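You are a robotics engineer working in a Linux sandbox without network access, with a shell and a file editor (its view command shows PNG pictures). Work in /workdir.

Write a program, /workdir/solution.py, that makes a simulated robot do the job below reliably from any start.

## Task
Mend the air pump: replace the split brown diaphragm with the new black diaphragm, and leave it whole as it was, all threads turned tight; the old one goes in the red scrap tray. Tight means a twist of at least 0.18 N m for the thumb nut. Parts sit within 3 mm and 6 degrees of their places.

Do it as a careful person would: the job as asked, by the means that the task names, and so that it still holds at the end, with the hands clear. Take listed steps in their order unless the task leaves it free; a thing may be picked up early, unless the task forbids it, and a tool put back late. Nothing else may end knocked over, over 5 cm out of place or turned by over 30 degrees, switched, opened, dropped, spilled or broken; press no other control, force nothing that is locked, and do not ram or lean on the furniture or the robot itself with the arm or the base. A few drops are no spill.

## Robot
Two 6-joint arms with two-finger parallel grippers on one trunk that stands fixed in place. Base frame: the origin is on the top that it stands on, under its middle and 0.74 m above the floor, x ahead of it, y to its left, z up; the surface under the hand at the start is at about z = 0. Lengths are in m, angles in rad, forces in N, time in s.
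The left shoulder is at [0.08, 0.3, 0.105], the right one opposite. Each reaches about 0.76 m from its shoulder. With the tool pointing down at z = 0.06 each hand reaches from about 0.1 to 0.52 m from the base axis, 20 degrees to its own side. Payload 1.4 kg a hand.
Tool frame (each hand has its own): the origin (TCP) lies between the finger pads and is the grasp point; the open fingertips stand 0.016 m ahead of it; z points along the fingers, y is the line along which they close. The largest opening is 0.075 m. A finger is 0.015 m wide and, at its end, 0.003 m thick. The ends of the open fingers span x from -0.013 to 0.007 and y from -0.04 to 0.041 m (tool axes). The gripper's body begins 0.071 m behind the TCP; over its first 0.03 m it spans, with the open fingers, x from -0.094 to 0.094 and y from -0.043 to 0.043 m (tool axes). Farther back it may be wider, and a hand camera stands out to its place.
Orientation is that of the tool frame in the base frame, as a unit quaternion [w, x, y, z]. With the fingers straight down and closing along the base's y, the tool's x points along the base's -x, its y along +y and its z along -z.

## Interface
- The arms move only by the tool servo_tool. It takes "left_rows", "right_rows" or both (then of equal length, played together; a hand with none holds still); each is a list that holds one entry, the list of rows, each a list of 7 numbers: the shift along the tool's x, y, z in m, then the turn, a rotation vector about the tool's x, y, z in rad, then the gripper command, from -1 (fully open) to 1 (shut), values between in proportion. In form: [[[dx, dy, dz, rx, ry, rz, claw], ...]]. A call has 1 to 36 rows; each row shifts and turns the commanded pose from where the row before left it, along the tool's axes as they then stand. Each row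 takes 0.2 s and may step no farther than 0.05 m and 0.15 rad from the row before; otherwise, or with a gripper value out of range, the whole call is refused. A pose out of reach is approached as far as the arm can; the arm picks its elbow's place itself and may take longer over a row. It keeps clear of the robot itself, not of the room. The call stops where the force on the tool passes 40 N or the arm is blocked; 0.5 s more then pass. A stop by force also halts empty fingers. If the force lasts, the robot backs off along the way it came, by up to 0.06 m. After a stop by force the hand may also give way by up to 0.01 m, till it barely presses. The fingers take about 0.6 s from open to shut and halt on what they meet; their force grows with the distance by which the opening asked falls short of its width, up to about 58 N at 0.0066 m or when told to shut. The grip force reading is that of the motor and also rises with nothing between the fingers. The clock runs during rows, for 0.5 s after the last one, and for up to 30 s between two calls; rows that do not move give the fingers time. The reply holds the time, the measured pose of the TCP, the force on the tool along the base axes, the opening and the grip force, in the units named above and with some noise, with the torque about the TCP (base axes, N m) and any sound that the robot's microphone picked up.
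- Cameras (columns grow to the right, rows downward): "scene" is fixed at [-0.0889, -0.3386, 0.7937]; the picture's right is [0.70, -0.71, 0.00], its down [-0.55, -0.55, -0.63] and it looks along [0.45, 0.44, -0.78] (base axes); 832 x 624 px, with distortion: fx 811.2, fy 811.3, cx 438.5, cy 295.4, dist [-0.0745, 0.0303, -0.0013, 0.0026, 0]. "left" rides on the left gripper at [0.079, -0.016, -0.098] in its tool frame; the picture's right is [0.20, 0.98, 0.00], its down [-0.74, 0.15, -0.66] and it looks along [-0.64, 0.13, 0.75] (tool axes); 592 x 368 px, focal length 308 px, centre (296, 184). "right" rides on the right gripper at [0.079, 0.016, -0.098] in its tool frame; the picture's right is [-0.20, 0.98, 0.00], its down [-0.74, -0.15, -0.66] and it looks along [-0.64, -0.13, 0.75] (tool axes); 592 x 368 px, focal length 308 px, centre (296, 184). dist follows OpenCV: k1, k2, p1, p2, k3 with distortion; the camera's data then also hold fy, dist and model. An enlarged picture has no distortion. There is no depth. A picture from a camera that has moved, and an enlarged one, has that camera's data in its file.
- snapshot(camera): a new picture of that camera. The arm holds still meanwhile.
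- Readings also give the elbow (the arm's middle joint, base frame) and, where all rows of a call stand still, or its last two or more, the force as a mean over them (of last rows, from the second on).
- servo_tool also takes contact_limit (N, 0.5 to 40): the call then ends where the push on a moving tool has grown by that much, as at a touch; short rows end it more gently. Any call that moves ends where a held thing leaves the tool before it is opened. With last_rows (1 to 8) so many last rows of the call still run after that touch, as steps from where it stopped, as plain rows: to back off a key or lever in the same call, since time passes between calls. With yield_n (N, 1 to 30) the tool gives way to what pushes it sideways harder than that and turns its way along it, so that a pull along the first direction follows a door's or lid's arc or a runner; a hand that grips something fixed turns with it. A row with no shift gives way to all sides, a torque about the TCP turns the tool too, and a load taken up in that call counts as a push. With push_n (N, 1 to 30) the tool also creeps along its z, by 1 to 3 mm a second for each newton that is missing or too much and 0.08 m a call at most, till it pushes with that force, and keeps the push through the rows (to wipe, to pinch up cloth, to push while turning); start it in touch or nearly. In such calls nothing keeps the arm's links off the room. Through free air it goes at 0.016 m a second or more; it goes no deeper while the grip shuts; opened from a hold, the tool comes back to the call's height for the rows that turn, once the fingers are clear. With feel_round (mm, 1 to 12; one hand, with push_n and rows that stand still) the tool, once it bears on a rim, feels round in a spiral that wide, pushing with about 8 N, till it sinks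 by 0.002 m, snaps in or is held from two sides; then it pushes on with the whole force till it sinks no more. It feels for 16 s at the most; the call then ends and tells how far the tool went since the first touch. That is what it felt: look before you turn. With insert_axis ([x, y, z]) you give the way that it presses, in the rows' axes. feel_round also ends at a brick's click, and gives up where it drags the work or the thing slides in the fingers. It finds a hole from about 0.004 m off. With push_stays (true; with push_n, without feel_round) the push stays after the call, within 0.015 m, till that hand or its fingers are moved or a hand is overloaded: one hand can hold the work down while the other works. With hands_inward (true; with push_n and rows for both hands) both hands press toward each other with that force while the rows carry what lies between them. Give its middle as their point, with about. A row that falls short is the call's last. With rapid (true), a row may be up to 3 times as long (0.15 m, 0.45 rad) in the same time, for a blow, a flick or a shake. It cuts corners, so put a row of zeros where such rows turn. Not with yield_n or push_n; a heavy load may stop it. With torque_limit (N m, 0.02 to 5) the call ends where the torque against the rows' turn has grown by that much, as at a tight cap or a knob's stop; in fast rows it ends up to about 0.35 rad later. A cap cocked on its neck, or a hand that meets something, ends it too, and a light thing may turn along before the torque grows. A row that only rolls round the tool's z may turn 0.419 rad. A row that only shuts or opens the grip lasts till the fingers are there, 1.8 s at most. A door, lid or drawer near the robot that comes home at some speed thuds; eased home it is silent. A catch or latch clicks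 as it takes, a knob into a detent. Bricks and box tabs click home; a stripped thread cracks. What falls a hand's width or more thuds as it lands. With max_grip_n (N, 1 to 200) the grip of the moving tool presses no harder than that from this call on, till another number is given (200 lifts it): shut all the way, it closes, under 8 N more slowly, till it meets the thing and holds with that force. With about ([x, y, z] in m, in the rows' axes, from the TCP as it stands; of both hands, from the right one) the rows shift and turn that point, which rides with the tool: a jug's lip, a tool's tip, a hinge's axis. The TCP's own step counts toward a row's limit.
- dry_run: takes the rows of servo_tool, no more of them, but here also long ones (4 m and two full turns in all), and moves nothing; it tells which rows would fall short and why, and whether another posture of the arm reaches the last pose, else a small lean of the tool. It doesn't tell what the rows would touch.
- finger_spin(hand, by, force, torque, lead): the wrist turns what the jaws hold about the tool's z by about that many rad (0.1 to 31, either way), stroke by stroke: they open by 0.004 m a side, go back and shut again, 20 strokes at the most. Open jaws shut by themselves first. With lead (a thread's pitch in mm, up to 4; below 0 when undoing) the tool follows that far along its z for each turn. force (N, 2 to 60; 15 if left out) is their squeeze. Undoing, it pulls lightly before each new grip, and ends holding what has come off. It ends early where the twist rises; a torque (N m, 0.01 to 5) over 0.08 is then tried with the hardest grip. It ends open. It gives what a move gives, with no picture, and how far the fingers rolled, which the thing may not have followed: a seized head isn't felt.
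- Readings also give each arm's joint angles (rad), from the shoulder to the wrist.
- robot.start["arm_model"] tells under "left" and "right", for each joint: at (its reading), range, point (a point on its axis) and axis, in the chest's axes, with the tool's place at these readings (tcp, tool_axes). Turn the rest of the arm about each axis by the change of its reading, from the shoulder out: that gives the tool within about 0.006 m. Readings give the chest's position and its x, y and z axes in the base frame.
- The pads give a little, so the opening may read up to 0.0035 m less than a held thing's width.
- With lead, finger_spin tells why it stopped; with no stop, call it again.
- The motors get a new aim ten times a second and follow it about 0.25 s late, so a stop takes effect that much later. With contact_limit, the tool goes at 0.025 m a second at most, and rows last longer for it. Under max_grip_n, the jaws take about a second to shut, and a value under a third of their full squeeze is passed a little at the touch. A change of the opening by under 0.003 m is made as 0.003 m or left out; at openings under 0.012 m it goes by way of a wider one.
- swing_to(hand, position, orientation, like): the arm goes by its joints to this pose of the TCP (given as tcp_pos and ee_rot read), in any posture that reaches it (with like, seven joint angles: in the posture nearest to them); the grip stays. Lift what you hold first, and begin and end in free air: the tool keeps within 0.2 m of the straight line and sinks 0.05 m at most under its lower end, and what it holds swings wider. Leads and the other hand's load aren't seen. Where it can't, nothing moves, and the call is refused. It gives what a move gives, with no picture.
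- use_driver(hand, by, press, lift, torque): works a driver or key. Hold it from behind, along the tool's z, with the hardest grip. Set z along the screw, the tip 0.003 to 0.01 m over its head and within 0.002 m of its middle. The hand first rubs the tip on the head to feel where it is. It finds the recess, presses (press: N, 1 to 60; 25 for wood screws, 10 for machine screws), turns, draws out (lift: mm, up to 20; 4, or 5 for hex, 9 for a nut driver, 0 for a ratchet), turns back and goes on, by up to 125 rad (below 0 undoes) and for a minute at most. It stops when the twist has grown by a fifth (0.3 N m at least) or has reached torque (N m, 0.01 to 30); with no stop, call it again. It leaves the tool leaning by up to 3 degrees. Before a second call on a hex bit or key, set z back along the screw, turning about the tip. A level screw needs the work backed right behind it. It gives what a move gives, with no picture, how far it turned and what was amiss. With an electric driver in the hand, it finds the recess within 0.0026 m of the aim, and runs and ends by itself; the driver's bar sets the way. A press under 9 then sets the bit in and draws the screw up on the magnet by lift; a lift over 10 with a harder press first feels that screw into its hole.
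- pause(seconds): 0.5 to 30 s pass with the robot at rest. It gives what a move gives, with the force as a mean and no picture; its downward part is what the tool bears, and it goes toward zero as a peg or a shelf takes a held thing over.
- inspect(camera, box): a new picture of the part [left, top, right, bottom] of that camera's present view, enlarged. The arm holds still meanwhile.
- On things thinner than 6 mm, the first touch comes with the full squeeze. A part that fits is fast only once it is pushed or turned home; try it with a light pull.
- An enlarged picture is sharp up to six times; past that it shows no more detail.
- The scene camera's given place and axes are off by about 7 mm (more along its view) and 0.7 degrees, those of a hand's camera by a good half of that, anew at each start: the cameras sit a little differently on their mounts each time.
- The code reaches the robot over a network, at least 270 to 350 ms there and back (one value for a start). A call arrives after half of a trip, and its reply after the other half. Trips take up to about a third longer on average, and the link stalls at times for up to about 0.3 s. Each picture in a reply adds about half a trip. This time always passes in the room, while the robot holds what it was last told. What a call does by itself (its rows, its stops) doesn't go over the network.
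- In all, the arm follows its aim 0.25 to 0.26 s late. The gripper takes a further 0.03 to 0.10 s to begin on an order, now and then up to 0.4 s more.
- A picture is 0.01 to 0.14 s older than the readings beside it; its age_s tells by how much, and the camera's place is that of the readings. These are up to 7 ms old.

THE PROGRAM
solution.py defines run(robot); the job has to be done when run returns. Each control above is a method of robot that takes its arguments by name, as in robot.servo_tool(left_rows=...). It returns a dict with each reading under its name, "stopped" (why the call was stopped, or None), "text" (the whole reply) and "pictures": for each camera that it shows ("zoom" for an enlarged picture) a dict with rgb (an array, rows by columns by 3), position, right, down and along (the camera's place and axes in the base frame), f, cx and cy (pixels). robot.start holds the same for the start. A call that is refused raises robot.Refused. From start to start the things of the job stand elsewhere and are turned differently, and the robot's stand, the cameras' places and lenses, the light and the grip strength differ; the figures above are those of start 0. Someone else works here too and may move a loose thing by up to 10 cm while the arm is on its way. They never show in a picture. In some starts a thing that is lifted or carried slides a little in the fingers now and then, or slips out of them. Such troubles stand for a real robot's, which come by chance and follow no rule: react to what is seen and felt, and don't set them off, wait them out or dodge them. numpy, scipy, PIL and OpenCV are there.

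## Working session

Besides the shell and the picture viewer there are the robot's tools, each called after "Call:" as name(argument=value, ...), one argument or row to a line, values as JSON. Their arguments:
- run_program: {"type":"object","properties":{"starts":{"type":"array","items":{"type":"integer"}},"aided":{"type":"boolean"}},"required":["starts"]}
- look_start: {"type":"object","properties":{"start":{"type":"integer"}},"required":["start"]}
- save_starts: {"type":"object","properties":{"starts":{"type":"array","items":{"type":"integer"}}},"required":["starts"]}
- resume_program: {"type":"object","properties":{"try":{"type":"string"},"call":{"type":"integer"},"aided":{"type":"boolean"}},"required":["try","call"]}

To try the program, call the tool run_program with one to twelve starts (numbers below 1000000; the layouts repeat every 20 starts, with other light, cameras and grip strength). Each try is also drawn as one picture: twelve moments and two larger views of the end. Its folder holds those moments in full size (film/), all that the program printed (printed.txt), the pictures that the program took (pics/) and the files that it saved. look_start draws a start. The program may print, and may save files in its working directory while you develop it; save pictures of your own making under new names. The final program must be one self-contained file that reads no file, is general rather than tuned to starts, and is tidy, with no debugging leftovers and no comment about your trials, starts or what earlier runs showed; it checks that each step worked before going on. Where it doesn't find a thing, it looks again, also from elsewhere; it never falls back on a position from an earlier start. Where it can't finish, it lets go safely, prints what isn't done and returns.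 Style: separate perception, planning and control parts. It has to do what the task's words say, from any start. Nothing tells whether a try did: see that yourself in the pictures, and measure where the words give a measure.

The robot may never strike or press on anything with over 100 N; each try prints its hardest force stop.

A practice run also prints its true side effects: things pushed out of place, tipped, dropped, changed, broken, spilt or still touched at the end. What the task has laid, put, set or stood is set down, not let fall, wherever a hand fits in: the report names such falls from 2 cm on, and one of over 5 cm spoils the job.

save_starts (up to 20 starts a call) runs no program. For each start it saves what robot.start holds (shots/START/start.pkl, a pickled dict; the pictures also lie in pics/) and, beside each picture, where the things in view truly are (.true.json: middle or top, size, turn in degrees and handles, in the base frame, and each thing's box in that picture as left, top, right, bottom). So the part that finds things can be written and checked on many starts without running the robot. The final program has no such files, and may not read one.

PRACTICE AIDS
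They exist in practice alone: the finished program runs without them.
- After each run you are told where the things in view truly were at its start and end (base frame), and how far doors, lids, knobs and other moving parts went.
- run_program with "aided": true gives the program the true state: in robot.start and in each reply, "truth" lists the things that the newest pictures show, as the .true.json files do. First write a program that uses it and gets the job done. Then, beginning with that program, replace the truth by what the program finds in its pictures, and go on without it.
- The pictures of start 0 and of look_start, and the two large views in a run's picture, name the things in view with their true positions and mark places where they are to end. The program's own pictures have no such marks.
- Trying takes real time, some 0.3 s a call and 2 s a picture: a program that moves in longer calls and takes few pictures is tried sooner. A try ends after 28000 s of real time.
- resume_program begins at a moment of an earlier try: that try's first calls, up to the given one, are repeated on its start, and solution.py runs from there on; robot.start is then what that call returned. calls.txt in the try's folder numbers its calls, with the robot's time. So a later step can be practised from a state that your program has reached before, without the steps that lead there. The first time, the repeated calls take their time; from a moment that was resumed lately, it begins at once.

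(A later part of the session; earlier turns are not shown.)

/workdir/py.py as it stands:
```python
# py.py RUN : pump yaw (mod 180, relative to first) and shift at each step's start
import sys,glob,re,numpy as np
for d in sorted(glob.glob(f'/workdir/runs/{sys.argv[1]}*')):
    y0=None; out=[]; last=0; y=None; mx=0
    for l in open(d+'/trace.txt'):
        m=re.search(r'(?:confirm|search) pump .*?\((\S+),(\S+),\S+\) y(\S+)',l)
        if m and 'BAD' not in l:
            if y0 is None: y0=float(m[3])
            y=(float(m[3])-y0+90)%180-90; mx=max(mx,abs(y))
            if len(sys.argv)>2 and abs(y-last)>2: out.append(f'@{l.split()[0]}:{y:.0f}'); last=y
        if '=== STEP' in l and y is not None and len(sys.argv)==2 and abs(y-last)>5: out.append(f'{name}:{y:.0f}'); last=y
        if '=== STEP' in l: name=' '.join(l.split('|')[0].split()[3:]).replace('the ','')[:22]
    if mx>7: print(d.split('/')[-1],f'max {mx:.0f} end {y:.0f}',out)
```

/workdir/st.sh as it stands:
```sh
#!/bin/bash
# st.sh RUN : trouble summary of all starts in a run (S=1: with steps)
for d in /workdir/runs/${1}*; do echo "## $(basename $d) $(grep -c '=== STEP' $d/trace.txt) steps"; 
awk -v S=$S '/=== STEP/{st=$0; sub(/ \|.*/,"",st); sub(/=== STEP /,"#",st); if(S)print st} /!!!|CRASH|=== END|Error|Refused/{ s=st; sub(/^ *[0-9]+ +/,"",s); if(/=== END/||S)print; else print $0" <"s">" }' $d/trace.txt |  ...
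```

Call:
run_program(
  starts=[122,124,127,128,129,130,151,154,156,172,173,179],
  aided=false,
)

```text
start 122: the program ran to its end; ended at 1707 s after 952 calls; force stops 0; side effects: none; picture: runs/079_start122/film.png
truly, at the start (base frame, m): air pump chassis middle [0.35, 0.086, 0.043], turned -98.0 degrees; air pump cover middle [0.35, 0.086, 0.049], turned -98.0 degrees; new black diaphragm middle [0.257, 0.3, 0.022], turned -3.0 degrees; thumb nut middle [0.36, 0.151, 0.075], turned -98.0 degrees; thumb nut middle [0.341, 0.021, 0.075], turned -98.0 degrees; scrap top [0.258, -0.116, 0.013], turned -88.0 degrees; grey project board middle [0.31, 0.101, 0.005], turned -88.0 degrees; red scrap tray middle [0.258, -0.116, 0.02], turned -88.0 degrees; air pump leaflet middle [0.588, 0.095, 0.133], turned -90.0 degrees; orange towel middle [0.389, 0.569, 0.022], its own corners [[0.479, 0.58, 0.003], [0.396, 0.669, 0.003], [0.305, 0.68, 0.022], [0.308, 0.441, 0.005]], 30% lying open; cream laundry basket middle [0.54, -0.635, 0.045], turned 90.0 degrees; teal t-shirt middle [0.544, -0.658, 0.046], its own corners (two of the hem, then the upper outer ends) [[0.662, -0.655, 0.007], [0.533, -0.676, 0.005], [0.63, -0.528, 0.006], [0.622, -0.722, 0.005]], the middle of its top edge [0.428, -0.627, 0.007], 13% lying open
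truly, at the end (base frame, m): air pump chassis middle [0.347, 0.087, 0.043], turned -100.0 degrees; air pump cover middle [0.347, 0.087, 0.049], turned -100.0 degrees; thumb nut middle [0.359, 0.152, 0.075], turned 116.0 degrees; thumb nut middle [0.336, 0.022, 0.075], turned -39.0 degrees; split brown diaphragm middle [0.26, -0.114, 0.026], turned -133.0 degrees; scrap top [0.258, -0.116, 0.013], turned -88.0 degrees; orange towel middle [0.389, 0.569, 0.022], its own corners [[0.479, 0.58, 0.003], [0.396, 0.669, 0.003], [0.305, 0.68, 0.022], [0.308, 0.441, 0.005]], 30% lying open; folded teal t-shirt middle [0.129, -0.669, 0.029], turned -89.0 degrees; folded teal t-shirt middle [0.146, -0.664, 0.009], turned -91.0 degrees; red scrap tray middle [0.258, -0.116, 0.02], turned -88.0 degrees; cream laundry basket middle [0.54, -0.635, 0.045], turned 90.0 degrees; teal t-shirt middle [0.544, -0.658, 0.046], its own corners (two of the hem, then the upper outer ends) [[0.662, -0.655, 0.007], [0.533, -0.676, 0.005], [0.63, -0.528, 0.006], [0.622, -0.722, 0.005]], the middle of its top edge [0.428, -0.627, 0.007], 13% lying open; grey project board middle [0.31, 0.101, 0.005], turned -88.0 degrees

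start 124: the program ran to its end; ended at 1678 s after 941 calls; force stops 0; side effects: none; picture: runs/079_start124/film.png
truly, at the start (base frame, m): air pump chassis middle [0.281, 0.032, 0.043], turned -105.0 degrees; air pump cover middle [0.281, 0.032, 0.049], turned -105.0 degrees; new black diaphragm middle [0.191, 0.235, 0.022], turned -74.0 degrees; thumb nut middle [0.298, 0.095, 0.075], turned -105.0 degrees; thumb nut middle [0.264, -0.032, 0.075], turned -105.0 degrees; scrap top [0.238, -0.127, 0.013], turned -93.0 degrees; grey project board middle [0.309, 0.085, 0.005], turned -93.0 degrees; red scrap tray middle [0.238, -0.127, 0.02], turned -93.0 degrees; air pump leaflet middle [0.583, 0.093, 0.133], turned -90.0 degrees; orange towel middle [0.389, 0.569, 0.022], its own corners [[0.479, 0.58, 0.003], [0.396, 0.669, 0.003], [0.305, 0.68, 0.022], [0.308, 0.441, 0.005]], 30% lying open; cream laundry basket middle [0.54, -0.635, 0.045], turned 90.0 degrees; teal t-shirt middle [0.544, -0.658, 0.046], its own corners (two of the hem, then the upper outer ends) [[0.662, -0.655, 0.007], [0.533, -0.676, 0.005], [0.63, -0.528, 0.006], [0.622, -0.722, 0.005]], the middle of its top edge [0.428, -0.627, 0.007], 13% lying open
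truly, at the end (base frame, m): air pump chassis middle [0.282, 0.032, 0.043], turned -107.0 degrees; air pump cover middle [0.283, 0.033, 0.049], turned -107.0 degrees; thumb nut middle [0.302, 0.095, 0.075], turned 127.0 degrees; thumb nut middle [0.263, -0.031, 0.075], turned -111.0 degrees; split brown diaphragm middle [0.24, -0.126, 0.026], turned -138.0 degrees; orange towel middle [0.389, 0.569, 0.022], its own corners [[0.479, 0.58, 0.003], [0.396, 0.669, 0.003], [0.305, 0.68, 0.022], [0.308, 0.441, 0.005]], 30% lying open; red scrap tray middle [0.238, -0.127, 0.02], turned -93.0 degrees; folded teal t-shirt middle [0.129, -0.669, 0.029], turned -89.0 degrees; folded teal t-shirt middle [0.146, -0.664, 0.009], turned -91.0 degrees; cream laundry basket middle [0.54, -0.635, 0.045], turned 90.0 degrees; teal t-shirt middle [0.544, -0.658, 0.046], its own corners (two of the hem, then the upper outer ends) [[0.662, -0.655, 0.007], [0.533, -0.676, 0.005], [0.63, -0.528, 0.006], [0.622, -0.722, 0.005]], the middle of its top edge [0.428, -0.627, 0.007], 13% lying open; grey project board middle [0.31, 0.085, 0.005], turned -93.0 degrees

start 127: the program ran to its end; ended at 1620 s after 898 calls; force stops 0; side effects: none; picture: runs/079_start127/film.png
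truly, at the start (base frame, m): air pump chassis middle [0.384, 0.034, 0.043], turned -84.0 degrees; air pump cover middle [0.384, 0.034, 0.049], turned -84.0 degrees; new black diaphragm middle [0.254, 0.218, 0.022], turned -142.0 degrees; thumb nut middle [0.377, 0.1, 0.075], turned -84.0 degrees; thumb nut middle [0.391, -0.031, 0.075], turned -84.0 degrees; scrap top [0.298, -0.133, 0.013], turned 169.0 degrees; red scrap tray middle [0.298, -0.133, 0.02], turned 169.0 degrees; orange towel middle [0.439, 0.519, 0.022], its own corners [[0.529, 0.53, 0.003], [0.446, 0.619, 0.003], [0.355, 0.63, 0.022], [0.358, 0.391, 0.005]], 30% lying open; air pump leaflet middle [0.639, 0.131, 0.133], turned -89.0 degrees; grey project board middle [0.371, 0.024, 0.005], turned -91.0 degrees; cream laundry basket middle [0.59, -0.685, 0.045], turned 90.0 degrees
truly, at the end (base frame, m): air pump chassis middle [0.386, 0.035, 0.043], turned -88.0 degrees; air pump cover middle [0.387, 0.035, 0.049], turned -87.0 degrees; thumb nut middle [0.383, 0.101, 0.075], turned 135.0 degrees; thumb nut middle [0.389, -0.031, 0.075], turned -78.0 degrees; split brown diaphragm middle [0.299, -0.133, 0.026], turned 19.0 degrees; orange towel middle [0.439, 0.519, 0.022], its own corners [[0.529, 0.53, 0.003], [0.446, 0.619, 0.003], [0.355, 0.63, 0.022], [0.358, 0.391, 0.005]], 30% lying open; folded teal t-shirt middle [0.179, -0.719, 0.029], turned -89.0 degrees; folded teal t-shirt middle [0.196, -0.714, 0.009], turned -91.0 degrees; red scrap tray middle [0.298, -0.133, 0.02], turned 169.0 degrees

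start 128: the program ran to its end; ended at 1993 s after 1220 calls; force stops 0; side effects: none; picture: runs/079_start128/film.png
truly, at the start (base frame, m): air pump chassis middle [0.382, 0.085, 0.043], turned -83.0 degrees; air pump cover middle [0.382, 0.085, 0.049], turned -83.0 degrees; new black diaphragm middle [0.316, 0.249, 0.022], turned 62.0 degrees; thumb nut middle [0.374, 0.151, 0.075], turned -83.0 degrees; thumb nut middle [0.39, 0.02, 0.075], turned -83.0 degrees; scrap top [0.249, -0.103, 0.013], turned 51.0 degrees; orange towel middle [0.439, 0.519, 0.022], its own corners [[0.529, 0.53, 0.003], [0.446, 0.619, 0.003], [0.355, 0.63, 0.022], [0.358, 0.391, 0.005]], 30% lying open; red scrap tray middle [0.249, -0.103, 0.02], turned 51.0 degrees; grey project board middle [0.355, 0.042, 0.005], turned -95.0 degrees; air pump leaflet middle [0.641, 0.069, 0.133], turned -88.0 degrees; cream laundry basket middle [0.59, -0.685, 0.045], turned 90.0 degrees
truly, at the end (base frame, m): air pump chassis middle [0.384, 0.085, 0.043], turned -84.0 degrees; air pump cover middle [0.383, 0.086, 0.049], turned -85.0 degrees; thumb nut middle [0.378, 0.151, 0.075], turned 57.0 degrees; thumb nut middle [0.39, 0.019, 0.075], turned -68.0 degrees; split brown diaphragm middle [0.247, -0.105, 0.026], turned 21.0 degrees; scrap top [0.249, -0.103, 0.013], turned 51.0 degrees; orange towel middle [0.439, 0.519, 0.022], its own corners [[0.529, 0.53, 0.003], [0.446, 0.619, 0.003], [0.355, 0.63, 0.022], [0.358, 0.391, 0.005]], 30% lying open; folded teal t-shirt middle [0.179, -0.719, 0.029], turned -89.0 degrees; folded teal t-shirt middle [0.196, -0.714, 0.009], turned -91.0 degrees; red scrap tray middle [0.249, -0.103, 0.02], turned 51.0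 degrees

start 129: the program ran to its end; ended at 1774 s after 987 calls; force stops 0; side effects: none; picture: runs/079_start129/film.png
truly, at the start (base frame, m): air pump chassis middle [0.386, 0.132, 0.043], turned -109.0 degrees; air pump cover middle [0.386, 0.132, 0.049], turned -109.0 degrees; new black diaphragm middle [0.278, 0.131, 0.022], turned -99.0 degrees; thumb nut middle [0.407, 0.194, 0.075], turned -109.0 degrees; thumb nut middle [0.365, 0.07, 0.075], turned -109.0 degrees; scrap top [0.305, -0.188, 0.013], turned 21.0 degrees; orange towel middle [0.439, 0.419, 0.022], its own corners [[0.529, 0.43, 0.003], [0.446, 0.519, 0.003], [0.355, 0.53, 0.022], [0.358, 0.291, 0.005]], 30% lying open; red scrap tray middle [0.305, -0.188, 0.02], turned 21.0 degrees; grey project board middle [0.365, -0.032, 0.005], turned -89.0 degrees; air pump leaflet middle [0.634, -0.114, 0.133], turned -88.0 degrees
truly, at the end (base frame, m): air pump chassis middle [0.383, 0.134, 0.043], turned -107.0 degrees; air pump cover middle [0.384, 0.134, 0.049], turned -107.0 degrees; thumb nut middle [0.402, 0.197, 0.075], turned -108.0 degrees; thumb nut middle [0.363, 0.071, 0.075], turned -148.0 degrees; split brown diaphragm middle [0.292, -0.189, 0.026], turned -142.0 degrees; scrap top [0.303, -0.185, 0.013], turned 22.0 degrees; orange towel middle [0.439, 0.419, 0.022], its own corners [[0.529, 0.43, 0.003], [0.446, 0.519, 0.003], [0.355, 0.53, 0.022], [0.358, 0.291, 0.005]], 30% lying open; red scrap tray middle [0.303, -0.185, 0.02], turned 22.0 degrees; folded teal t-shirt middle [0.179, -0.819, 0.029], turned -89.0 degrees; folded teal t-shirt middle [0.196, -0.814, 0.009], turned -91.0 degrees

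start 130: the program ran to its end; ended at 1458 s after 825 calls; force stops 0; side effects: none; picture: runs/079_start130/film.png
truly, at the start (base frame, m): air pump chassis middle [0.281, 0.063, 0.043], turned -94.0 degrees; air pump cover middle [0.281, 0.063, 0.049], turned -94.0 degrees; new black diaphragm middle [0.365, 0.276, 0.022], turned -116.0 degrees; thumb nut middle [0.286, 0.129, 0.075], turned -94.0 degrees; thumb nut middle [0.276, -0.003, 0.075], turned -94.0 degrees; scrap top [0.312, -0.163, 0.013], turned -88.0 degrees; red scrap tray middle [0.312, -0.163, 0.02], turned -88.0 degrees; orange towel middle [0.439, 0.519, 0.022], its own corners [[0.529, 0.53, 0.003], [0.446, 0.619, 0.003], [0.355, 0.63, 0.022], [0.358, 0.391, 0.005]], 30% lying open; grey project board middle [0.366, 0.053, 0.005], turned -88.0 degrees; air pump leaflet middle [0.641, 0.017, 0.133], turned -91.0 degrees; cream laundry basket middle [0.59, -0.685, 0.045], turned 90.0 degrees
truly, at the end (base frame, m): air pump chassis middle [0.279, 0.064, 0.043], turned -96.0 degrees; air pump cover middle [0.279, 0.063, 0.049], turned -96.0 degrees; thumb nut middle [0.285, 0.13, 0.075], turned 64.0 degrees; thumb nut middle [0.272, -0.001, 0.075], turned 115.0 degrees; split brown diaphragm middle [0.301, -0.162, 0.026], turned -103.0 degrees; scrap top [0.312, -0.163, 0.013], turned -88.0 degrees; orange towel middle [0.439, 0.519, 0.022], its own corners [[0.529, 0.53, 0.003], [0.446, 0.619, 0.003], [0.355, 0.63, 0.022], [0.358, 0.391, 0.005]], 30% lying open; folded teal t-shirt middle [0.179, -0.719, 0.029], turned -89.0 degrees; folded teal t-shirt middle [0.196, -0.714, 0.009], turned -91.0 degrees; red scrap tray middle [0.312, -0.163, 0.02], turned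 -88.0 degrees

start 151: the program ran to its end; ended at 1678 s after 932 calls; force stops 0; side effects: none; picture: runs/079_start151/film.png
truly, at the start (base frame, m): air pump chassis middle [0.327, -0.166, 0.043], turned -62.0 degrees; air pump cover middle [0.327, -0.166, 0.049], turned -62.0 degrees; new black diaphragm middle [0.19, 0.05, 0.01], turned 97.0 degrees; thumb nut middle [0.296, -0.108, 0.075], turned -62.0 degrees; thumb nut middle [0.358, -0.224, 0.075], turned -62.0 degrees; scrap top [0.315, -0.331, 0.013], turned -89.0 degrees; orange towel middle [0.439, 0.369, 0.022], its own corners [[0.529, 0.38, 0.003], [0.446, 0.469, 0.003], [0.355, 0.48, 0.022], [0.358, 0.241, 0.005]], 30% lying open; red scrap tray middle [0.315, -0.331, 0.02], turned -89.0 degrees; grey project board middle [0.37, -0.115, 0.005], turned -89.0 degrees; air pump leaflet middle [0.642, -0.058, 0.133], turned -91.0 degrees
truly, at the end (base frame, m): air pump chassis middle [0.325, -0.168, 0.043], turned -61.0 degrees; magnet arm middle [0.324, -0.165, 0.052], turned -60.0 degrees; air pump cover middle [0.326, -0.167, 0.049], turned -61.0 degrees; thumb nut middle [0.293, -0.11, 0.075], turned -92.0 degrees; thumb nut middle [0.357, -0.225, 0.075], turned -179.0 degrees; split brown diaphragm middle [0.316, -0.332, 0.026], turned 76.0 degrees; scrap top [0.315, -0.332, 0.013], turned -89.0 degrees; orange towel middle [0.439, 0.369, 0.022], its own corners [[0.529, 0.38, 0.003], [0.446, 0.469, 0.003], [0.355, 0.48, 0.022], [0.358, 0.241, 0.005]], 30% lying open; red scrap tray middle [0.315, -0.332, 0.02], turned -89.0 degrees; grey project board middle [0.37, -0.116, 0.005], turned -89.0 degrees; folded teal t-shirt middle [0.179, -0.869, 0.029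], turned -89.0 degrees; folded teal t-shirt middle [0.196, -0.864, 0.009], turned -91.0 degrees

start 154: the program ran to its end; ended at 1542 s after 850 calls; force stops 0; side effects: none; picture: runs/079_start154/film.png
truly, at the start (base frame, m): air pump chassis middle [0.281, 0.095, 0.043], turned -94.0 degrees; air pump cover middle [0.281, 0.095, 0.049], turned -94.0 degrees; new black diaphragm middle [0.197, 0.262, 0.022], turned 57.0 degrees; thumb nut middle [0.286, 0.161, 0.075], turned -94.0 degrees; thumb nut middle [0.277, 0.03, 0.075], turned -94.0 degrees; scrap top [0.25, -0.115, 0.013], turned -89.0 degrees; air pump leaflet middle [0.582, 0.153, 0.133], turned -87.0 degrees; grey project board middle [0.308, 0.1, 0.005], turned -89.0 degrees; red scrap tray middle [0.25, -0.115, 0.02], turned -89.0 degrees; orange towel middle [0.389, 0.569, 0.022], its own corners [[0.479, 0.58, 0.003], [0.396, 0.669, 0.003], [0.305, 0.68, 0.022], [0.308, 0.441, 0.005]], 30% lying open; cream laundry basket middle [0.54, -0.635, 0.045], turned 90.0 degrees; teal t-shirt middle [0.544, -0.658, 0.046], its own corners (two of the hem, then the upper outer ends) [[0.662, -0.655, 0.007], [0.533, -0.676, 0.005], [0.63, -0.528, 0.006], [0.622, -0.722, 0.005]], the middle of its top edge [0.428, -0.627, 0.007], 13% lying open
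truly, at the end (base frame, m): air pump chassis middle [0.281, 0.096, 0.043], turned -95.0 degrees; air pump cover middle [0.281, 0.096, 0.049], turned -95.0 degrees; thumb nut middle [0.287, 0.162, 0.075], turned 15.0 degrees; thumb nut middle [0.275, 0.03, 0.075], turned 89.0 degrees; split brown diaphragm middle [0.25, -0.116, 0.026], turned 19.0 degrees; scrap top [0.25, -0.115, 0.013], turned -89.0 degrees; orange towel middle [0.389, 0.569, 0.022], its own corners [[0.479, 0.58, 0.003], [0.396, 0.669, 0.003], [0.305, 0.68, 0.022], [0.308, 0.441, 0.005]], 30% lying open; folded teal t-shirt middle [0.129, -0.669, 0.029], turned -89.0 degrees; folded teal t-shirt middle [0.146, -0.664, 0.009], turned -91.0 degrees; red scrap tray middle [0.25, -0.115, 0.02], turned -89.0 degrees; cream laundry basket middle [0.54, -0.635, 0.045], turned 90.0 degrees; grey project board middle [0.308, 0.1, 0.005], turned -89.0 degrees; teal t-shirt middle [0.544, -0.658, 0.046], its own corners (two of the hem, then the upper outer ends) [[0.662, -0.655, 0.007], [0.533, -0.676, 0.005], [0.63, -0.528, 0.006], [0.622, -0.722, 0.005]], the middle of its top edge [0.428, -0.627, 0.007], 13% lying open

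start 156: the program ran to its end; ended at 1516 s after 831 calls; force stops 0; side effects: none; picture: runs/079_start156/film.png
truly, at the start (base frame, m): air pump chassis middle [0.303, 0.057, 0.043], turned -136.0 degrees; air pump cover middle [0.303, 0.057, 0.049], turned -136.0 degrees; new black diaphragm middle [0.237, 0.281, 0.022], turned 68.0 degrees; thumb nut middle [0.351, 0.103, 0.075], turned -136.0 degrees; thumb nut middle [0.256, 0.011, 0.075], turned -136.0 degrees; scrap top [0.243, -0.14, 0.013], turned -91.0 degrees; red scrap tray middle [0.243, -0.14, 0.02], turned -91.0 degrees; grey project board middle [0.305, 0.074, 0.005], turned -91.0 degrees; orange towel middle [0.389, 0.569, 0.022], its own corners [[0.479, 0.58, 0.003], [0.396, 0.669, 0.003], [0.305, 0.68, 0.022], [0.308, 0.441, 0.005]], 30% lying open; air pump leaflet middle [0.58, 0.048, 0.133], turned -88.0 degrees; cream laundry basket middle [0.54, -0.635, 0.045], turned 90.0 degrees; teal t-shirt middle [0.544, -0.658, 0.046], its own corners (two of the hem, then the upper outer ends) [[0.662, -0.655, 0.007], [0.533, -0.676, 0.005], [0.63, -0.528, 0.006], [0.622, -0.722, 0.005]], the middle of its top edge [0.428, -0.627, 0.007], 13% lying open
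truly, at the end (base frame, m): air pump chassis middle [0.304, 0.056, 0.043], turned -137.0 degrees; air pump cover middle [0.304, 0.055, 0.049], turned -137.0 degrees; thumb nut middle [0.352, 0.101, 0.075], turned 78.0 degrees; thumb nut middle [0.256, 0.011, 0.075], turned 71.0 degrees; orange towel middle [0.389, 0.569, 0.022], its own corners [[0.479, 0.58, 0.003], [0.396, 0.669, 0.003], [0.305, 0.68, 0.022], [0.308, 0.441, 0.005]], 30% lying open; red scrap tray middle [0.243, -0.14, 0.02], turned -91.0 degrees; folded teal t-shirt middle [0.129, -0.669, 0.029], turned -89.0 degrees; folded teal t-shirt middle [0.146, -0.664, 0.009], turned -91.0 degrees; cream laundry basket middle [0.54, -0.635, 0.045], turned 90.0 degrees; teal t-shirt middle [0.544, -0.658, 0.046], its own corners (two of the hem, then the upper outer ends) [[0.662, -0.655, 0.007], [0.533, -0.676, 0.005], [0.63, -0.528, 0.006], [0.622, -0.722, 0.005]], the middle of its top edge [0.428, -0.627, 0.007], 13% lying open; grey project board middle [0.305, 0.074, 0.005], turned -91.0 degrees

start 172: the program ran to its end; ended at 1516 s after 839 calls; force stops 0; side effects: none; picture: runs/079_start172/film.png
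truly, at the start (base frame, m): air pump chassis middle [0.357, -0.276, 0.043], turned -61.0 degrees; air pump cover middle [0.357, -0.276, 0.049], turned -61.0 degrees; new black diaphragm middle [0.255, -0.049, 0.022], turned -4.0 degrees; thumb nut middle [0.325, -0.219, 0.075], turned -61.0 degrees; thumb nut middle [0.389, -0.334, 0.075], turned -61.0 degrees; scrap top [0.291, -0.438, 0.013], turned -91.0 degrees; orange towel middle [0.439, 0.269, 0.022], its own corners [[0.529, 0.28, 0.003], [0.446, 0.369, 0.003], [0.355, 0.38, 0.022], [0.358, 0.141, 0.005]], 30% lying open; grey project board middle [0.354, -0.224, 0.005], turned -91.0 degrees; red scrap tray middle [0.291, -0.438, 0.02], turned -91.0 degrees; air pump leaflet middle [0.632, -0.148, 0.133], turned -86.0 degrees
truly, at the end (base frame, m): air pump chassis middle [0.356, -0.277, 0.043], turned -63.0 degrees; air pump cover middle [0.355, -0.276, 0.049], turned -63.0 degrees; thumb nut middle [0.325, -0.218, 0.075], turned -66.0 degrees; thumb nut middle [0.386, -0.335, 0.075], turned -64.0 degrees; split brown diaphragm middle [0.296, -0.439, 0.026], turned -151.0 degrees; scrap top [0.296, -0.441, 0.013], turned -91.0 degrees; red scrap tray middle [0.296, -0.441, 0.02], turned -91.0 degrees; orange towel middle [0.439, 0.269, 0.022], its own corners [[0.529, 0.28, 0.003], [0.446, 0.369, 0.003], [0.355, 0.38, 0.022], [0.358, 0.141, 0.005]], 30% lying open; grey project board middle [0.354, -0.224, 0.005], turned -91.0 degrees

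start 173: the program ran to its end; ended at 1821 s after 935 calls; force stops 0; side effects: none; picture: runs/079_start173/film.png
truly, at the start (base frame, m): air pump chassis middle [0.232, 0.058, 0.043], turned -112.0 degrees; air pump cover middle [0.232, 0.058, 0.049], turned -112.0 degrees; new black diaphragm middle [0.144, 0.306, 0.01], turned -122.0 degrees; thumb nut middle [0.256, 0.119, 0.075], turned -112.0 degrees; thumb nut middle [0.207, -0.003, 0.075], turned -112.0 degrees; scrap top [0.239, -0.111, 0.013], turned -93.0 degrees; grey project board middle [0.31, 0.101, 0.005], turned -93.0 degrees; air pump leaflet middle [0.585, 0.1, 0.133], turned -90.0 degrees; red scrap tray middle [0.239, -0.111, 0.02], turned -93.0 degrees; orange towel middle [0.389, 0.569, 0.022], its own corners [[0.479, 0.58, 0.003], [0.396, 0.669, 0.003], [0.305, 0.68, 0.022], [0.308, 0.441, 0.005]], 30% lying open; cream laundry basket middle [0.54, -0.635, 0.045], turned 90.0 degrees; teal t-shirt middle [0.544, -0.658, 0.046], its own corners (two of the hem, then the upper outer ends) [[0.662, -0.655, 0.007], [0.533, -0.676, 0.005], [0.63, -0.528, 0.006], [0.622, -0.722, 0.005]], the middle of its top edge [0.428, -0.627, 0.007], 13% lying open
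truly, at the end (base frame, m): air pump chassis middle [0.231, 0.057, 0.043], turned -111.0 degrees; air pump cover middle [0.231, 0.056, 0.049], turned -111.0 degrees; thumb nut middle [0.255, 0.118, 0.075], turned 67.0 degrees; thumb nut middle [0.207, -0.005, 0.075], turned 96.0 degrees; split brown diaphragm middle [0.239, -0.108, 0.026], turned 12.0 degrees; scrap top [0.239, -0.11, 0.013], turned -93.0 degrees; orange towel middle [0.389, 0.569, 0.022], its own corners [[0.479, 0.58, 0.003], [0.396, 0.669, 0.003], [0.305, 0.68, 0.022], [0.308, 0.441, 0.005]], 30% lying open; folded teal t-shirt middle [0.129, -0.669, 0.029], turned -89.0 degrees; folded teal t-shirt middle [0.146, -0.664, 0.009], turned -91.0 degrees; red scrap tray middle [0.239, -0.11, 0.02], turned -93.0 degrees; cream laundry basket middle [0.54, -0.635, 0.045], turned 90.0 degrees; grey project board middle [0.31, 0.101, 0.005], turned -93.0 degrees; teal t-shirt middle [0.544, -0.658, 0.046], its own corners (two of the hem, then the upper outer ends) [[0.662, -0.655, 0.007], [0.533, -0.676, 0.005], [0.63, -0.528, 0.006], [0.622, -0.722, 0.005]], the middle of its top edge [0.428, -0.627, 0.007], 13% lying open

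start 179: the program ran to its end; ended at 1814 s after 1094 calls; force stops 0; side effects: none; picture: runs/079_start179/film.png
truly, at the start (base frame, m): air pump chassis middle [0.314, -0.209, 0.043], turned -32.0 degrees; air pump cover middle [0.314, -0.209, 0.049], turned -32.0 degrees; new black diaphragm middle [0.25, 0.045, 0.022], turned 38.0 degrees; thumb nut middle [0.259, -0.174, 0.075], turned -32.0 degrees; thumb nut middle [0.37, -0.245, 0.075], turned -32.0 degrees; orange towel middle [0.389, 0.269, 0.022], its own corners [[0.479, 0.28, 0.003], [0.396, 0.369, 0.003], [0.305, 0.38, 0.022], [0.308, 0.141, 0.005]], 30% lying open; grey project board middle [0.313, -0.199, 0.005], turned -88.0 degrees; air pump leaflet middle [0.583, -0.185, 0.133], turned -91.0 degrees; red scrap tray middle [0.261, -0.416, 0.02], turned -88.0 degrees
truly, at the end (base frame, m): air pump chassis middle [0.313, -0.217, 0.043], turned -30.0 degrees; magnet arm middle [0.311, -0.216, 0.052], turned -30.0 degrees; air pump cover middle [0.313, -0.217, 0.049], turned -30.0 degrees; thumb nut middle [0.256, -0.184, 0.075], turned -138.0 degrees; thumb nut middle [0.37, -0.25, 0.075], turned -29.0 degrees; split brown diaphragm middle [0.263, -0.414, 0.026], turned 77.0 degrees; scrap top [0.261, -0.417, 0.013], turned -88.0 degrees; red scrap tray middle [0.261, -0.417, 0.02], turned -88.0 degrees; orange towel middle [0.389, 0.269, 0.022], its own corners [[0.479, 0.28, 0.003], [0.396, 0.369, 0.003], [0.305, 0.38, 0.022], [0.308, 0.141, 0.005]], 30% lying open; grey project board middle [0.312, -0.2, 0.005], turned -88.0 degrees
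```

```bash
cd /workdir; ./st.sh 079; for d in runs/079*; do echo $(basename $d) pop $(grep -c 'heard:.*pop' $d/trace.txt) snap $(grep -c 'heard:.*snap' $d/trace.txt) other: $(grep -o 'heard:.*' $d/trace.txt | grep -v 'pop\|snap' | sort | uniq -c | tr '\n' ';' | cut -c1-150); done; tail -qn1 runs/079*/printed.txt | sort | uniq -c
```

```text
## 079_start122 19 steps
 952 === END DONE real 1894s cpu 140s sim 1707s
## 079_start124 20 steps
 567 thumb nut 1 does not go onto its pins. <#13 screw on and tighten thumb nut 1>
 749 thumb nut 2 does not go onto its pins. <#15 screw on and tighten thumb nut 2>
 941 === END DONE real 1889s cpu 137s sim 1678s
## 079_start127 19 steps
 898 === END DONE real 1777s cpu 129s sim 1620s
## 079_start128 21 steps
1043 pump is not to be seen where it was. <#15 make sure that thumb nut 1 is tight>
1220 === END DONE real 2228s cpu 149s sim 1993s
## 079_start129 22 steps
 987 === END DONE real 2003s cpu 134s sim 1774s
## 079_start130 18 steps
 825 === END DONE real 1636s cpu 121s sim 1458s
## 079_start151 22 steps
 579 thumb nut 1 has slipped out of right hand. <#15 screw on and tighten thumb nut 1>
 932 === END DONE real 1855s cpu 163s sim 1678s
## 079_start154 18 steps
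 850 === END DONE real 1686s cpu 123s sim 1542s
## 079_start156 18 steps
 13 there is no clear way for left hand. <#0 find board with left hand>
 831 === END DONE real 1705s cpu 130s sim 1516s
## 079_start172 18 steps
 839 === END DONE real 1671s cpu 122s sim 1516s
## 079_start173 21 steps
 82 there is no clear way for right hand. <#4 find new diaphragm>
 935 === END DONE real 1976s cpu 199s sim 1821s
## 079_start179 22 steps
 427 lever is not to be seen where it was. <#11 fit lever>
1094 === END DONE real 2176s cpu 143s sim 1814s
079_start122 pop 1 snap 1 other:
079_start124 pop 1 snap 1 other:
079_start127 pop 1 snap 1 other:
079_start128 pop 1 snap 1 other:
079_start129 pop 1 snap 1 other:
079_start130 pop 1 snap 1 other:
079_start151 pop 1 snap 1 other:
079_start154 pop 1 snap 1 other:
079_start156 pop 1 snap 1 other:
079_start172 pop 1 snap 1 other:
079_start173 pop 1 snap 1 other:
079_start179 pop 1 snap 1 other:
```

View /workdir/runs/079_start151/film.png

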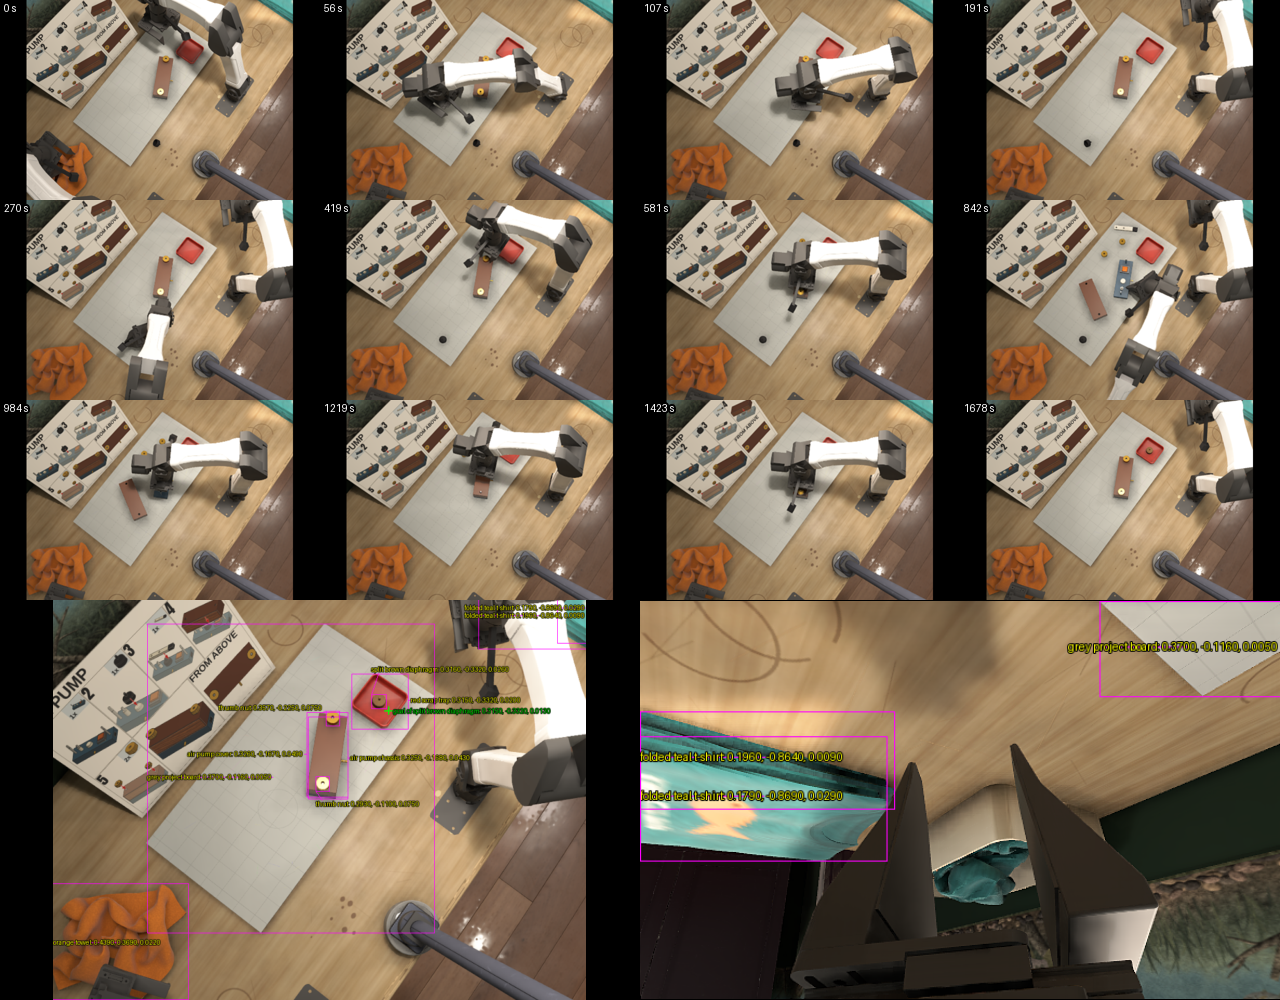

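```bash
cd /workdir && cat tws.sh; S=1 N=30 W=120 ./st.sh 079_start128; S=1 N=30 W=120 ./st.sh 079_start179; python3 py.py 079
```

```text
#!/bin/bash
# tws.sh RUN_startS a b : compact stroke log (lift, pump yaw, stop, twist)
d=$(ls -d /workdir/runs/${1}* | tail -1)
awk -v a=${2:-0} -v b=${3:-99999} '($1+0>=a && $1+0<=b)' $d/trace.txt | python3 -c "
import sys,re
out=[];yaw=0
for l in sys.stdin:
    l=re.sub(r' +',' ',l).replace('[ ','[')
    if '=== STEP' in l: out.append('\n'+l.split('|')[0].strip()+':')
    elif 'confirm pump' in l: yaw=re.search(r' y(-?[\d.]+)',l).group(1)
    elif 'seated thumb' in l and 'NONE' not in l: z=l.split('[')[1].split()[2]
    elif 'torque_limit' in l: out.append(f\"{z}{'S' if 'torque' in l.split('gap')[1] or 'twist' in l.split('gap')[1] else ''}\")
    elif ' twist ' in l and '>' not in l: out.append(f'[z{z} y{yaw}'); t=1
    elif '= ->' in l and out and out[-1].startswith('[z'): out[-1]+=' T'+l.split('->')[1].strip()+']'
    elif '!!!' in l: out.append(l.strip())
print(' '.join(out))"
## 079_start128 21 steps
 0 #0 find board with left hand
 15 #1 find board with right hand
 29 #2 find pump
 37 #3 find scrap tray
 45 #4 find new diaphragm
 53 #5 take off thumb nut 1
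 291 #6 take off thumb nut 2
 420 #7 take off cover
 448 #8 take off lever
 474 #9 put old diaphragm in scrap tray
 523 #10 fit new diaphragm
 566 #11 fit lever
 609 #12 fit cover
 642 #13 screw on and tighten thumb nut 1
 889 #14 screw on and tighten thumb nut 2
1041 #15 make sure that thumb nut 1 is tight
1043 pump is not to be seen where it was.
1043 #16 find pump
1053 #17 make sure that thumb nut 1 is tight
1147 #18 make sure that thumb nut 1 is tight
1167 #19 make sure that thumb nut 2 is tight
1197 #20 check work
1220 === END DONE real 2228s cpu 149s sim 1993s
## 079_start179 22 steps
 0 #0 find board with left hand
 16 #1 find board with right hand
 31 #2 find pump
 37 #3 find scrap tray
 43 #4 find new diaphragm
 49 #5 take off thumb nut 1
 171 #6 take off thumb nut 2
 291 #7 take off cover
 314 #8 take off lever
 338 #9 put old diaphragm in scrap tray
 381 #10 fit new diaphragm
 422 #11 fit lever
 427 lever is not to be seen where it was.
 427 #12 find lever
 436 #13 fit lever
 475 #14 fit cover
 509 #15 screw on and tighten thumb nut 1
 681 #16 screw on and tighten thumb nut 2
 815 #17 make sure that thumb nut 1 is tight
 838 #18 make sure that thumb nut 2 is tight
1026 #19 make sure that thumb nut 1 is tight
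1051 #20 make sure that thumb nut 2 is tight
1073 #21 check work
1094 === END DONE real 2176s cpu 143s sim 1814s
```

```bash
cd /workdir && ./tws.sh 079_start128 | cut -c1-900; echo; ./tws.sh 079_start179 500 | cut -c1-1100
```

```text
0 === STEP 0 find the board with the left hand: 
15 === STEP 1 find the board with the right hand: 
29 === STEP 2 find the pump: 
37 === STEP 3 find the scrap tray: 
45 === STEP 4 find the new diaphragm: 
53 === STEP 5 take off the thumb nut 1: [z-0.6 y99.2 T0.1] -0.6 0. 0.1 0.6 0.8 1. 1.3 1.6 1.9 2.1 2.3 2.7 3. 3.2 3.7 3.7 4.1 4.3 4.6 4.9 5.1 5.3 5.8 
291 === STEP 6 take off the thumb nut 2: [z0.2 y99.7 T0.09] 0.2 0.6 0.9 1.5 1.7 2.6 2.8 3.9 4.3 4.8 5.4 5.4 6.5 
420 === STEP 7 take off the cover: 
448 === STEP 8 take off the lever: 
474 === STEP 9 put the old diaphragm in the scrap tray: 
523 === STEP 10 fit the new diaphragm: 
566 === STEP 11 fit the lever: 
609 === STEP 12 fit the cover: 
642 === STEP 13 screw on and tighten the thumb nut 1: 5.6 5.7 5.3 5.3 4.9 4.4 4.3 3.9 3.6 3.3 3. 2.8 2.9 2.5 2. 1.8 1.4 1.1 1. 0.7 0.4 0.2S [z0. y-80.8 T0.3] 
889 === STEP 14 screw on and tighten the thumb nut 2: 6.1 5.8 5. 4.4 3.9 3.4 3.2 2.2 1.7 1.5 1. 0.2S [z-0.1 y-81.1 T0.41] 
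1041 === STEP 15 make sure that the thumb nut 1 is tight: 1043 !!! Trouble: the pump is not to be seen where it was. 
1043 === STEP 16 find the pump: 
1053 === STEP 17 make sure that the thumb nut 1 is tight: [z-0.4 y-81.2 T0.16] [z-0.4 y-81.1 T0.22] [z-0.6 y-81.1 T0.25] [z-0.7 y-81.2 T0.3] [z-0.6 y-81.4 T0.37] 
1147 === STEP 18 make sure that the thumb nut 1 is tight: [z-0.7 y-81.6 T0.32] 
1167 === STEP 19 make sure that the thumb nut 2 is tight: [z-0.2 y-82.1 T0.36] 
1197 === STEP 20 check the work:


509 === STEP 15 screw on and tighten the thumb nut 1: 5.6 4.7 4.4 3.7 3. 2.4 2. 1.6 0.7 0.2 -0.2S [z-0.6 y-25.8 T0.17] [z-0.7 y-26.0 T0.3] [z-0.5 y-26.2 T0.35] 
681 === STEP 16 screw on and tighten the thumb nut 2: 5.4 5. 4.4 4. 3.4 2.9 2.2 1.7 1.6 0.6 0.4S [z-0.1 y-25.9 T0.31] 
815 === STEP 17 make sure that the thumb nut 1 is tight: [z-0.3 y-26.0 T0.4] 
838 === STEP 18 make sure that the thumb nut 2 is tight: [z0. y-26.0 T0.14] 0.3S [z-0. y-25.9 T0.07] 0.1S [z0.2 y-27.1 T0.21] [z0.4 y-27.2 T0.15] 0.1S [z-0.1 y-27.4 T0.21] [z0.1 y-27.5 T0.2] [z0.4 y-27.6 T0.24] [z-0.1 y-27.9 T0.24] [z0.1 y-28.1 T0.28] [z-0. y-28.6 T0.33] 
1026 === STEP 19 make sure that the thumb nut 1 is tight: [z-0.4 y-29.1 T0.38] 
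1051 === STEP 20 make sure that the thumb nut 2 is tight: [z0. y-29.2 T0.35] 
1073 === STEP 21 check the work:
```

```bash
cd /workdir && cat hs.py
```

```text
# offline kinematic harness: python3 hs.py [-v] layouts...   (vision stubbed, belief == truth)
import os; os.environ['OMP_NUM_THREADS']='1'
import glob,pickle,json,sys,time,traceback,types
exec(''.join(open(f).read() for f in sorted(glob.glob('/workdir/src/*.py'))))
np.set_printoptions(precision=2,suppress=True,linewidth=200)
V='-v' in sys.argv
def things(s):
    d={}
    for k in (s%20+40,s%20+20,s):
      for c in('left','right','scene'):
        for t in json.load(open(f'/workdir/shots/{k}/pics/000_{c}.true.json'))['things']: d[t['name']]=t
    return d
def ypr(T): return np.round(Rotation.from_matrix(T[:3,:3]@np.diag([-1.,1,-1])).as_euler('ZYX',degrees=True)).astype(int)
def ps(T): return f"({T[0,3]*1e3:.0f},{T[1,3]*1e3:.0f},{T[2,3]*1e3:.0f})y{yaw_of(T)/DEG:.0f}t{tilt_of(T)/DEG:.0f}"
class Sim:
    class Refused(Exception): pass
    def __init__(s,start):
        s.start=start; s.state={k:v for k,v in start.items() if k!='pictures'}; s.n=0; s.log=[]; s.job=None; s.near=9; s.pulling=False
    def note(s,*a):
        s.log.append(' '.join(map(str,a)))
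        if V: _print(s.n,*a)
    def dry_run(s,**k): return dict(text='ok')
    def servo_tool(s,**k):
        s.n+=1; side='left' if 'left_rows' in k else 'right'; h=s.job.hands[side=='right']; rows=k[side+'_rows'][0]
        T=h.read if h.aim is None else None; text=''
        if 'rapid' not in k: assert all(norm(r[:3])<=.05 and norm(r[3:6])<=.15 for r in rows)
        if h.aim is None:
            for r in rows:
                T=T@frame(rot(r[3:6]),r[:3]); room=h.kinematics.inverse(T)[1]
                if room<-.09: s.note('!short',side,ps(T),round(room,2)); break
            x,y,z,w=Rotation.from_matrix(T[:3,:3]).as_quat(); s.state[side+'_ee_rot']=[w,x,y,z]; s.state[side+'_tcp_pos']=list(T[:3,3])
        elif h.aim[2,3]>h.read[2,3]+3*MM: text='heard: pop'; s.state[side+'_tcp_pos']=list(h.read[:3,3]+UP*3*MM)
        else: text='heard: snap'
        g=rows[-1][6]; gap=.0375*(1-g)
        if g==1:
            b=s.job.bench
            for p in b.parts[2:]:
                if p is h.load or not p.lost and norm(apply(inv(h.pose)@b.pose_of(p),p.kind.pinch)[1:]-[0,.009])<.016 and abs(apply(inv(h.pose)@b.pose_of(p),p.kind.pinch)[0])<(.07 if p.period else .015) and not(p.sits is not None and b.pump.closed and p in(b.lever,b.old,b.new)): gap=p.kind.width
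            if not b.cover.lost and b.cover.sits is None and (h.load is b.cover or norm(apply(inv(h.pose)@b.cover.pose,COVER.pinch)[1:]-[0,.02])<.025 and abs(apply(inv(h.pose)@b.cover.pose,COVER.pinch)[0])<.07) and gap==0: gap=.036
        s.state[side+'_finger_gap']=gap; s.state[side+'_wrist_torque']=[0,0,.5 if h.aim is not None else 0]
        return dict(s.state,stopped=None,text=text)
def fakeview(h):
    v=types.SimpleNamespace(tool=h.pose,pose=h.pose@h.mount); v.eye=v.pose[:3,3]
    if h.load: h.load.pose=h.pose@h.grasp
    h.robot.n+=1; return v
Hand.look=lambda h,b:fakeview(h); Hand.close_up=lambda h,v,p:v; Hand.picture=fakeview
def _cal(s,h):
    s.use(h); s.travel(h,survey_poses(h)[0],.02); h.calibrated=True
Station.calibrate=_cal
class Sighting:
    def __init__(s,judge,guess,*a): s.pose=guess; s.good=True; s.score=1; s.found=50
def search(views,part,bench): return Sighting(None,part.pose)
sight_again=search
def leads(view,part,bench): return [(1,apply(part.pose,part.kind.pinch))]
def sight_seated(views,part,bench): return Sighting(None,bench.pump.pose@part.sits)
def sight_held(views,part,tool,*a): return Sighting(None,tool)
def sight_stud(views,nut,bench): return nut.seat
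def pump_stays_down(*a): return True
def intruder(*a): return None
class Likeness:
    def __init__(s,views,*a): s.views=views
    def __call__(s,pose): return 1,np.ones(1)
def _unscrew(s,nut):
    nut.sits=raised(nut.seat,THREAD)
    for hand,plan in islice(s.strokes(nut,False),1):
        s.robot.note('strokes',hand.side,round((plan.high-plan.low)/DEG),'lean',round(np.arccos(-plan.grasp[2,2])/DEG))
        s.grip(hand,nut,30); hand.turn(s.bench.pose_of(nut)[:3,3],plan.high-plan.low); s.lift_nut(hand,nut)
Job.unscrew=_unscrew
def _fit(s,nut):
    if nut.sits is None: s.start_nut(nut)
    for hand,plan in islice(s.strokes(nut,True),1):
        s.grip(hand,nut,30); hand.turn(s.bench.pose_of(nut)[:3,3],plan.low-plan.high); hand.open(.041); hand.move(raised(hand.pose,.025)); nut.sits=nut.seat; s.tests_stood[nut]+=1
Job.fit_nut=_fit; Handling.feel_height=lambda *a:None
def wrapm(cls,name,before=None,after=None):
    f=getattr(cls,name)
    def g(s,*a,**k):
        if before: before(s,*a)
        r=f(s,*a,**k)
        if after: after(s,*a)
        return r
    setattr(cls,name,g)
wrapm(Handling,'pick',lambda s,p,plan:s.robot.note('pick',p.name,plan.arm.side[0],ps(plan.pick.pose),ypr(plan.pick.tool)))
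def settle(s,p):
    if p.kind is COVER and p.pose is not None and 30*DEG<tilt_of(p.pose)<115*DEG and abs(tilt_of(p.pose)-np.pi/2)>.1:
        c=apply(p.pose,COVER.pinch); r=roll_of(p.pose[2]); p.pose=flat(*c[:2],.009,yaw_of(p.pose))@p.resting(r*DEG); p.pose=flat(*(c-apply(p.pose,COVER.pinch))[:2])@p.pose
    if not p.period and p.pose is not None and not is_upright(p.pose):
        t=tilt_of(p.pose); yaw=np.arctan2(p.pose[1,2],p.pose[0,2]); lv=s.bench.levels(p.pose[None,:3,3],p)[0]
        p.pose=flat(*p.pose[:2,3],lv,yaw)@p.resting(DEG*((0 if t<29*DEG else 46 if t<70*DEG else 90 if t<110*DEG else 180) if p.kind is NUT else (0 if t<55*DEG else 131 if t>105*DEG else 90)))
wrapm(Handling,'set_down',lambda s,h,r,rise:s.robot.note('down',h.load.name,ps(r.pose),ypr(r.tool)))
wrapm(Station,'forget',settle)
wrapm(Handling,'engage',lambda s,h,p,r:s.robot.note('engage',p.name,h.side[0],ypr(r.tool)))
wrapm(Job,'hold_down',lambda s,h:s.robot.note('hold',h.arm.side[0],h.spot*1e3,ypr(h.tool)))
wrapm(Job,'do',lambda s,step:V and _print('==',step.name))
_print=print
def print(*a,**k):
    SIM.note('!',*a)
def world(s):
    global SIM
    d=things(s); SIM=sim=Sim(pickle.load(open(f'/workdir/shots/{s}/start.pkl','rb'))); job=sim.job=Job(sim)
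    b=d['grey project board']; bench=job.bench; bench.board=flat(*b['centre'][:2],0,b['yaw']*DEG); c=d['air pump chassis']; bench.pump.pose=flat(*c['centre'][:2],.009,c['yaw']*DEG)
    t=d.get('red scrap tray'); bench.tray.pose=flat(*t['centre'][:2],.009,t['yaw']*DEG) if t else bench.board@flat(.215,-.06,.009)
    n=d.get('new black diaphragm')
    if n:
        tl=n['tilt']*DEG; bench.new.pose=flat(*n['centre'][:2],.009 if tl==0 else 0,{5:np.pi,6:np.pi,13:-176*DEG,11:-167*DEG}.get(s%20,n['yaw']*DEG))@bench.new.resting(tl)
    else: bench.new.pose=bench.board@flat(-.2,-.08,.009)
    for p in bench.parts: p.lost=False
    return sim,job
def play(s,prepare=None):
    sim,job=world(s); t=time.time()
    if prepare: prepare(job)
    job.work(); undone=job.steps(); job.finish(); bad=[l for l in sim.log if l[0]=='!']
    _print(s,'FAIL '+undone[0].name if undone else 'ok',f'{time.time()-t:.0f}s picks',sum(l.startswith('pick') for l in sim.log),f'{len(bad)} {bad[:2]}' if bad else '',flush=True)
    return sim,job
if sys.argv[0].endswith('hs.py'):
    for s in [int(a) for a in sys.argv[1:] if a!='-v']: play(s)
```

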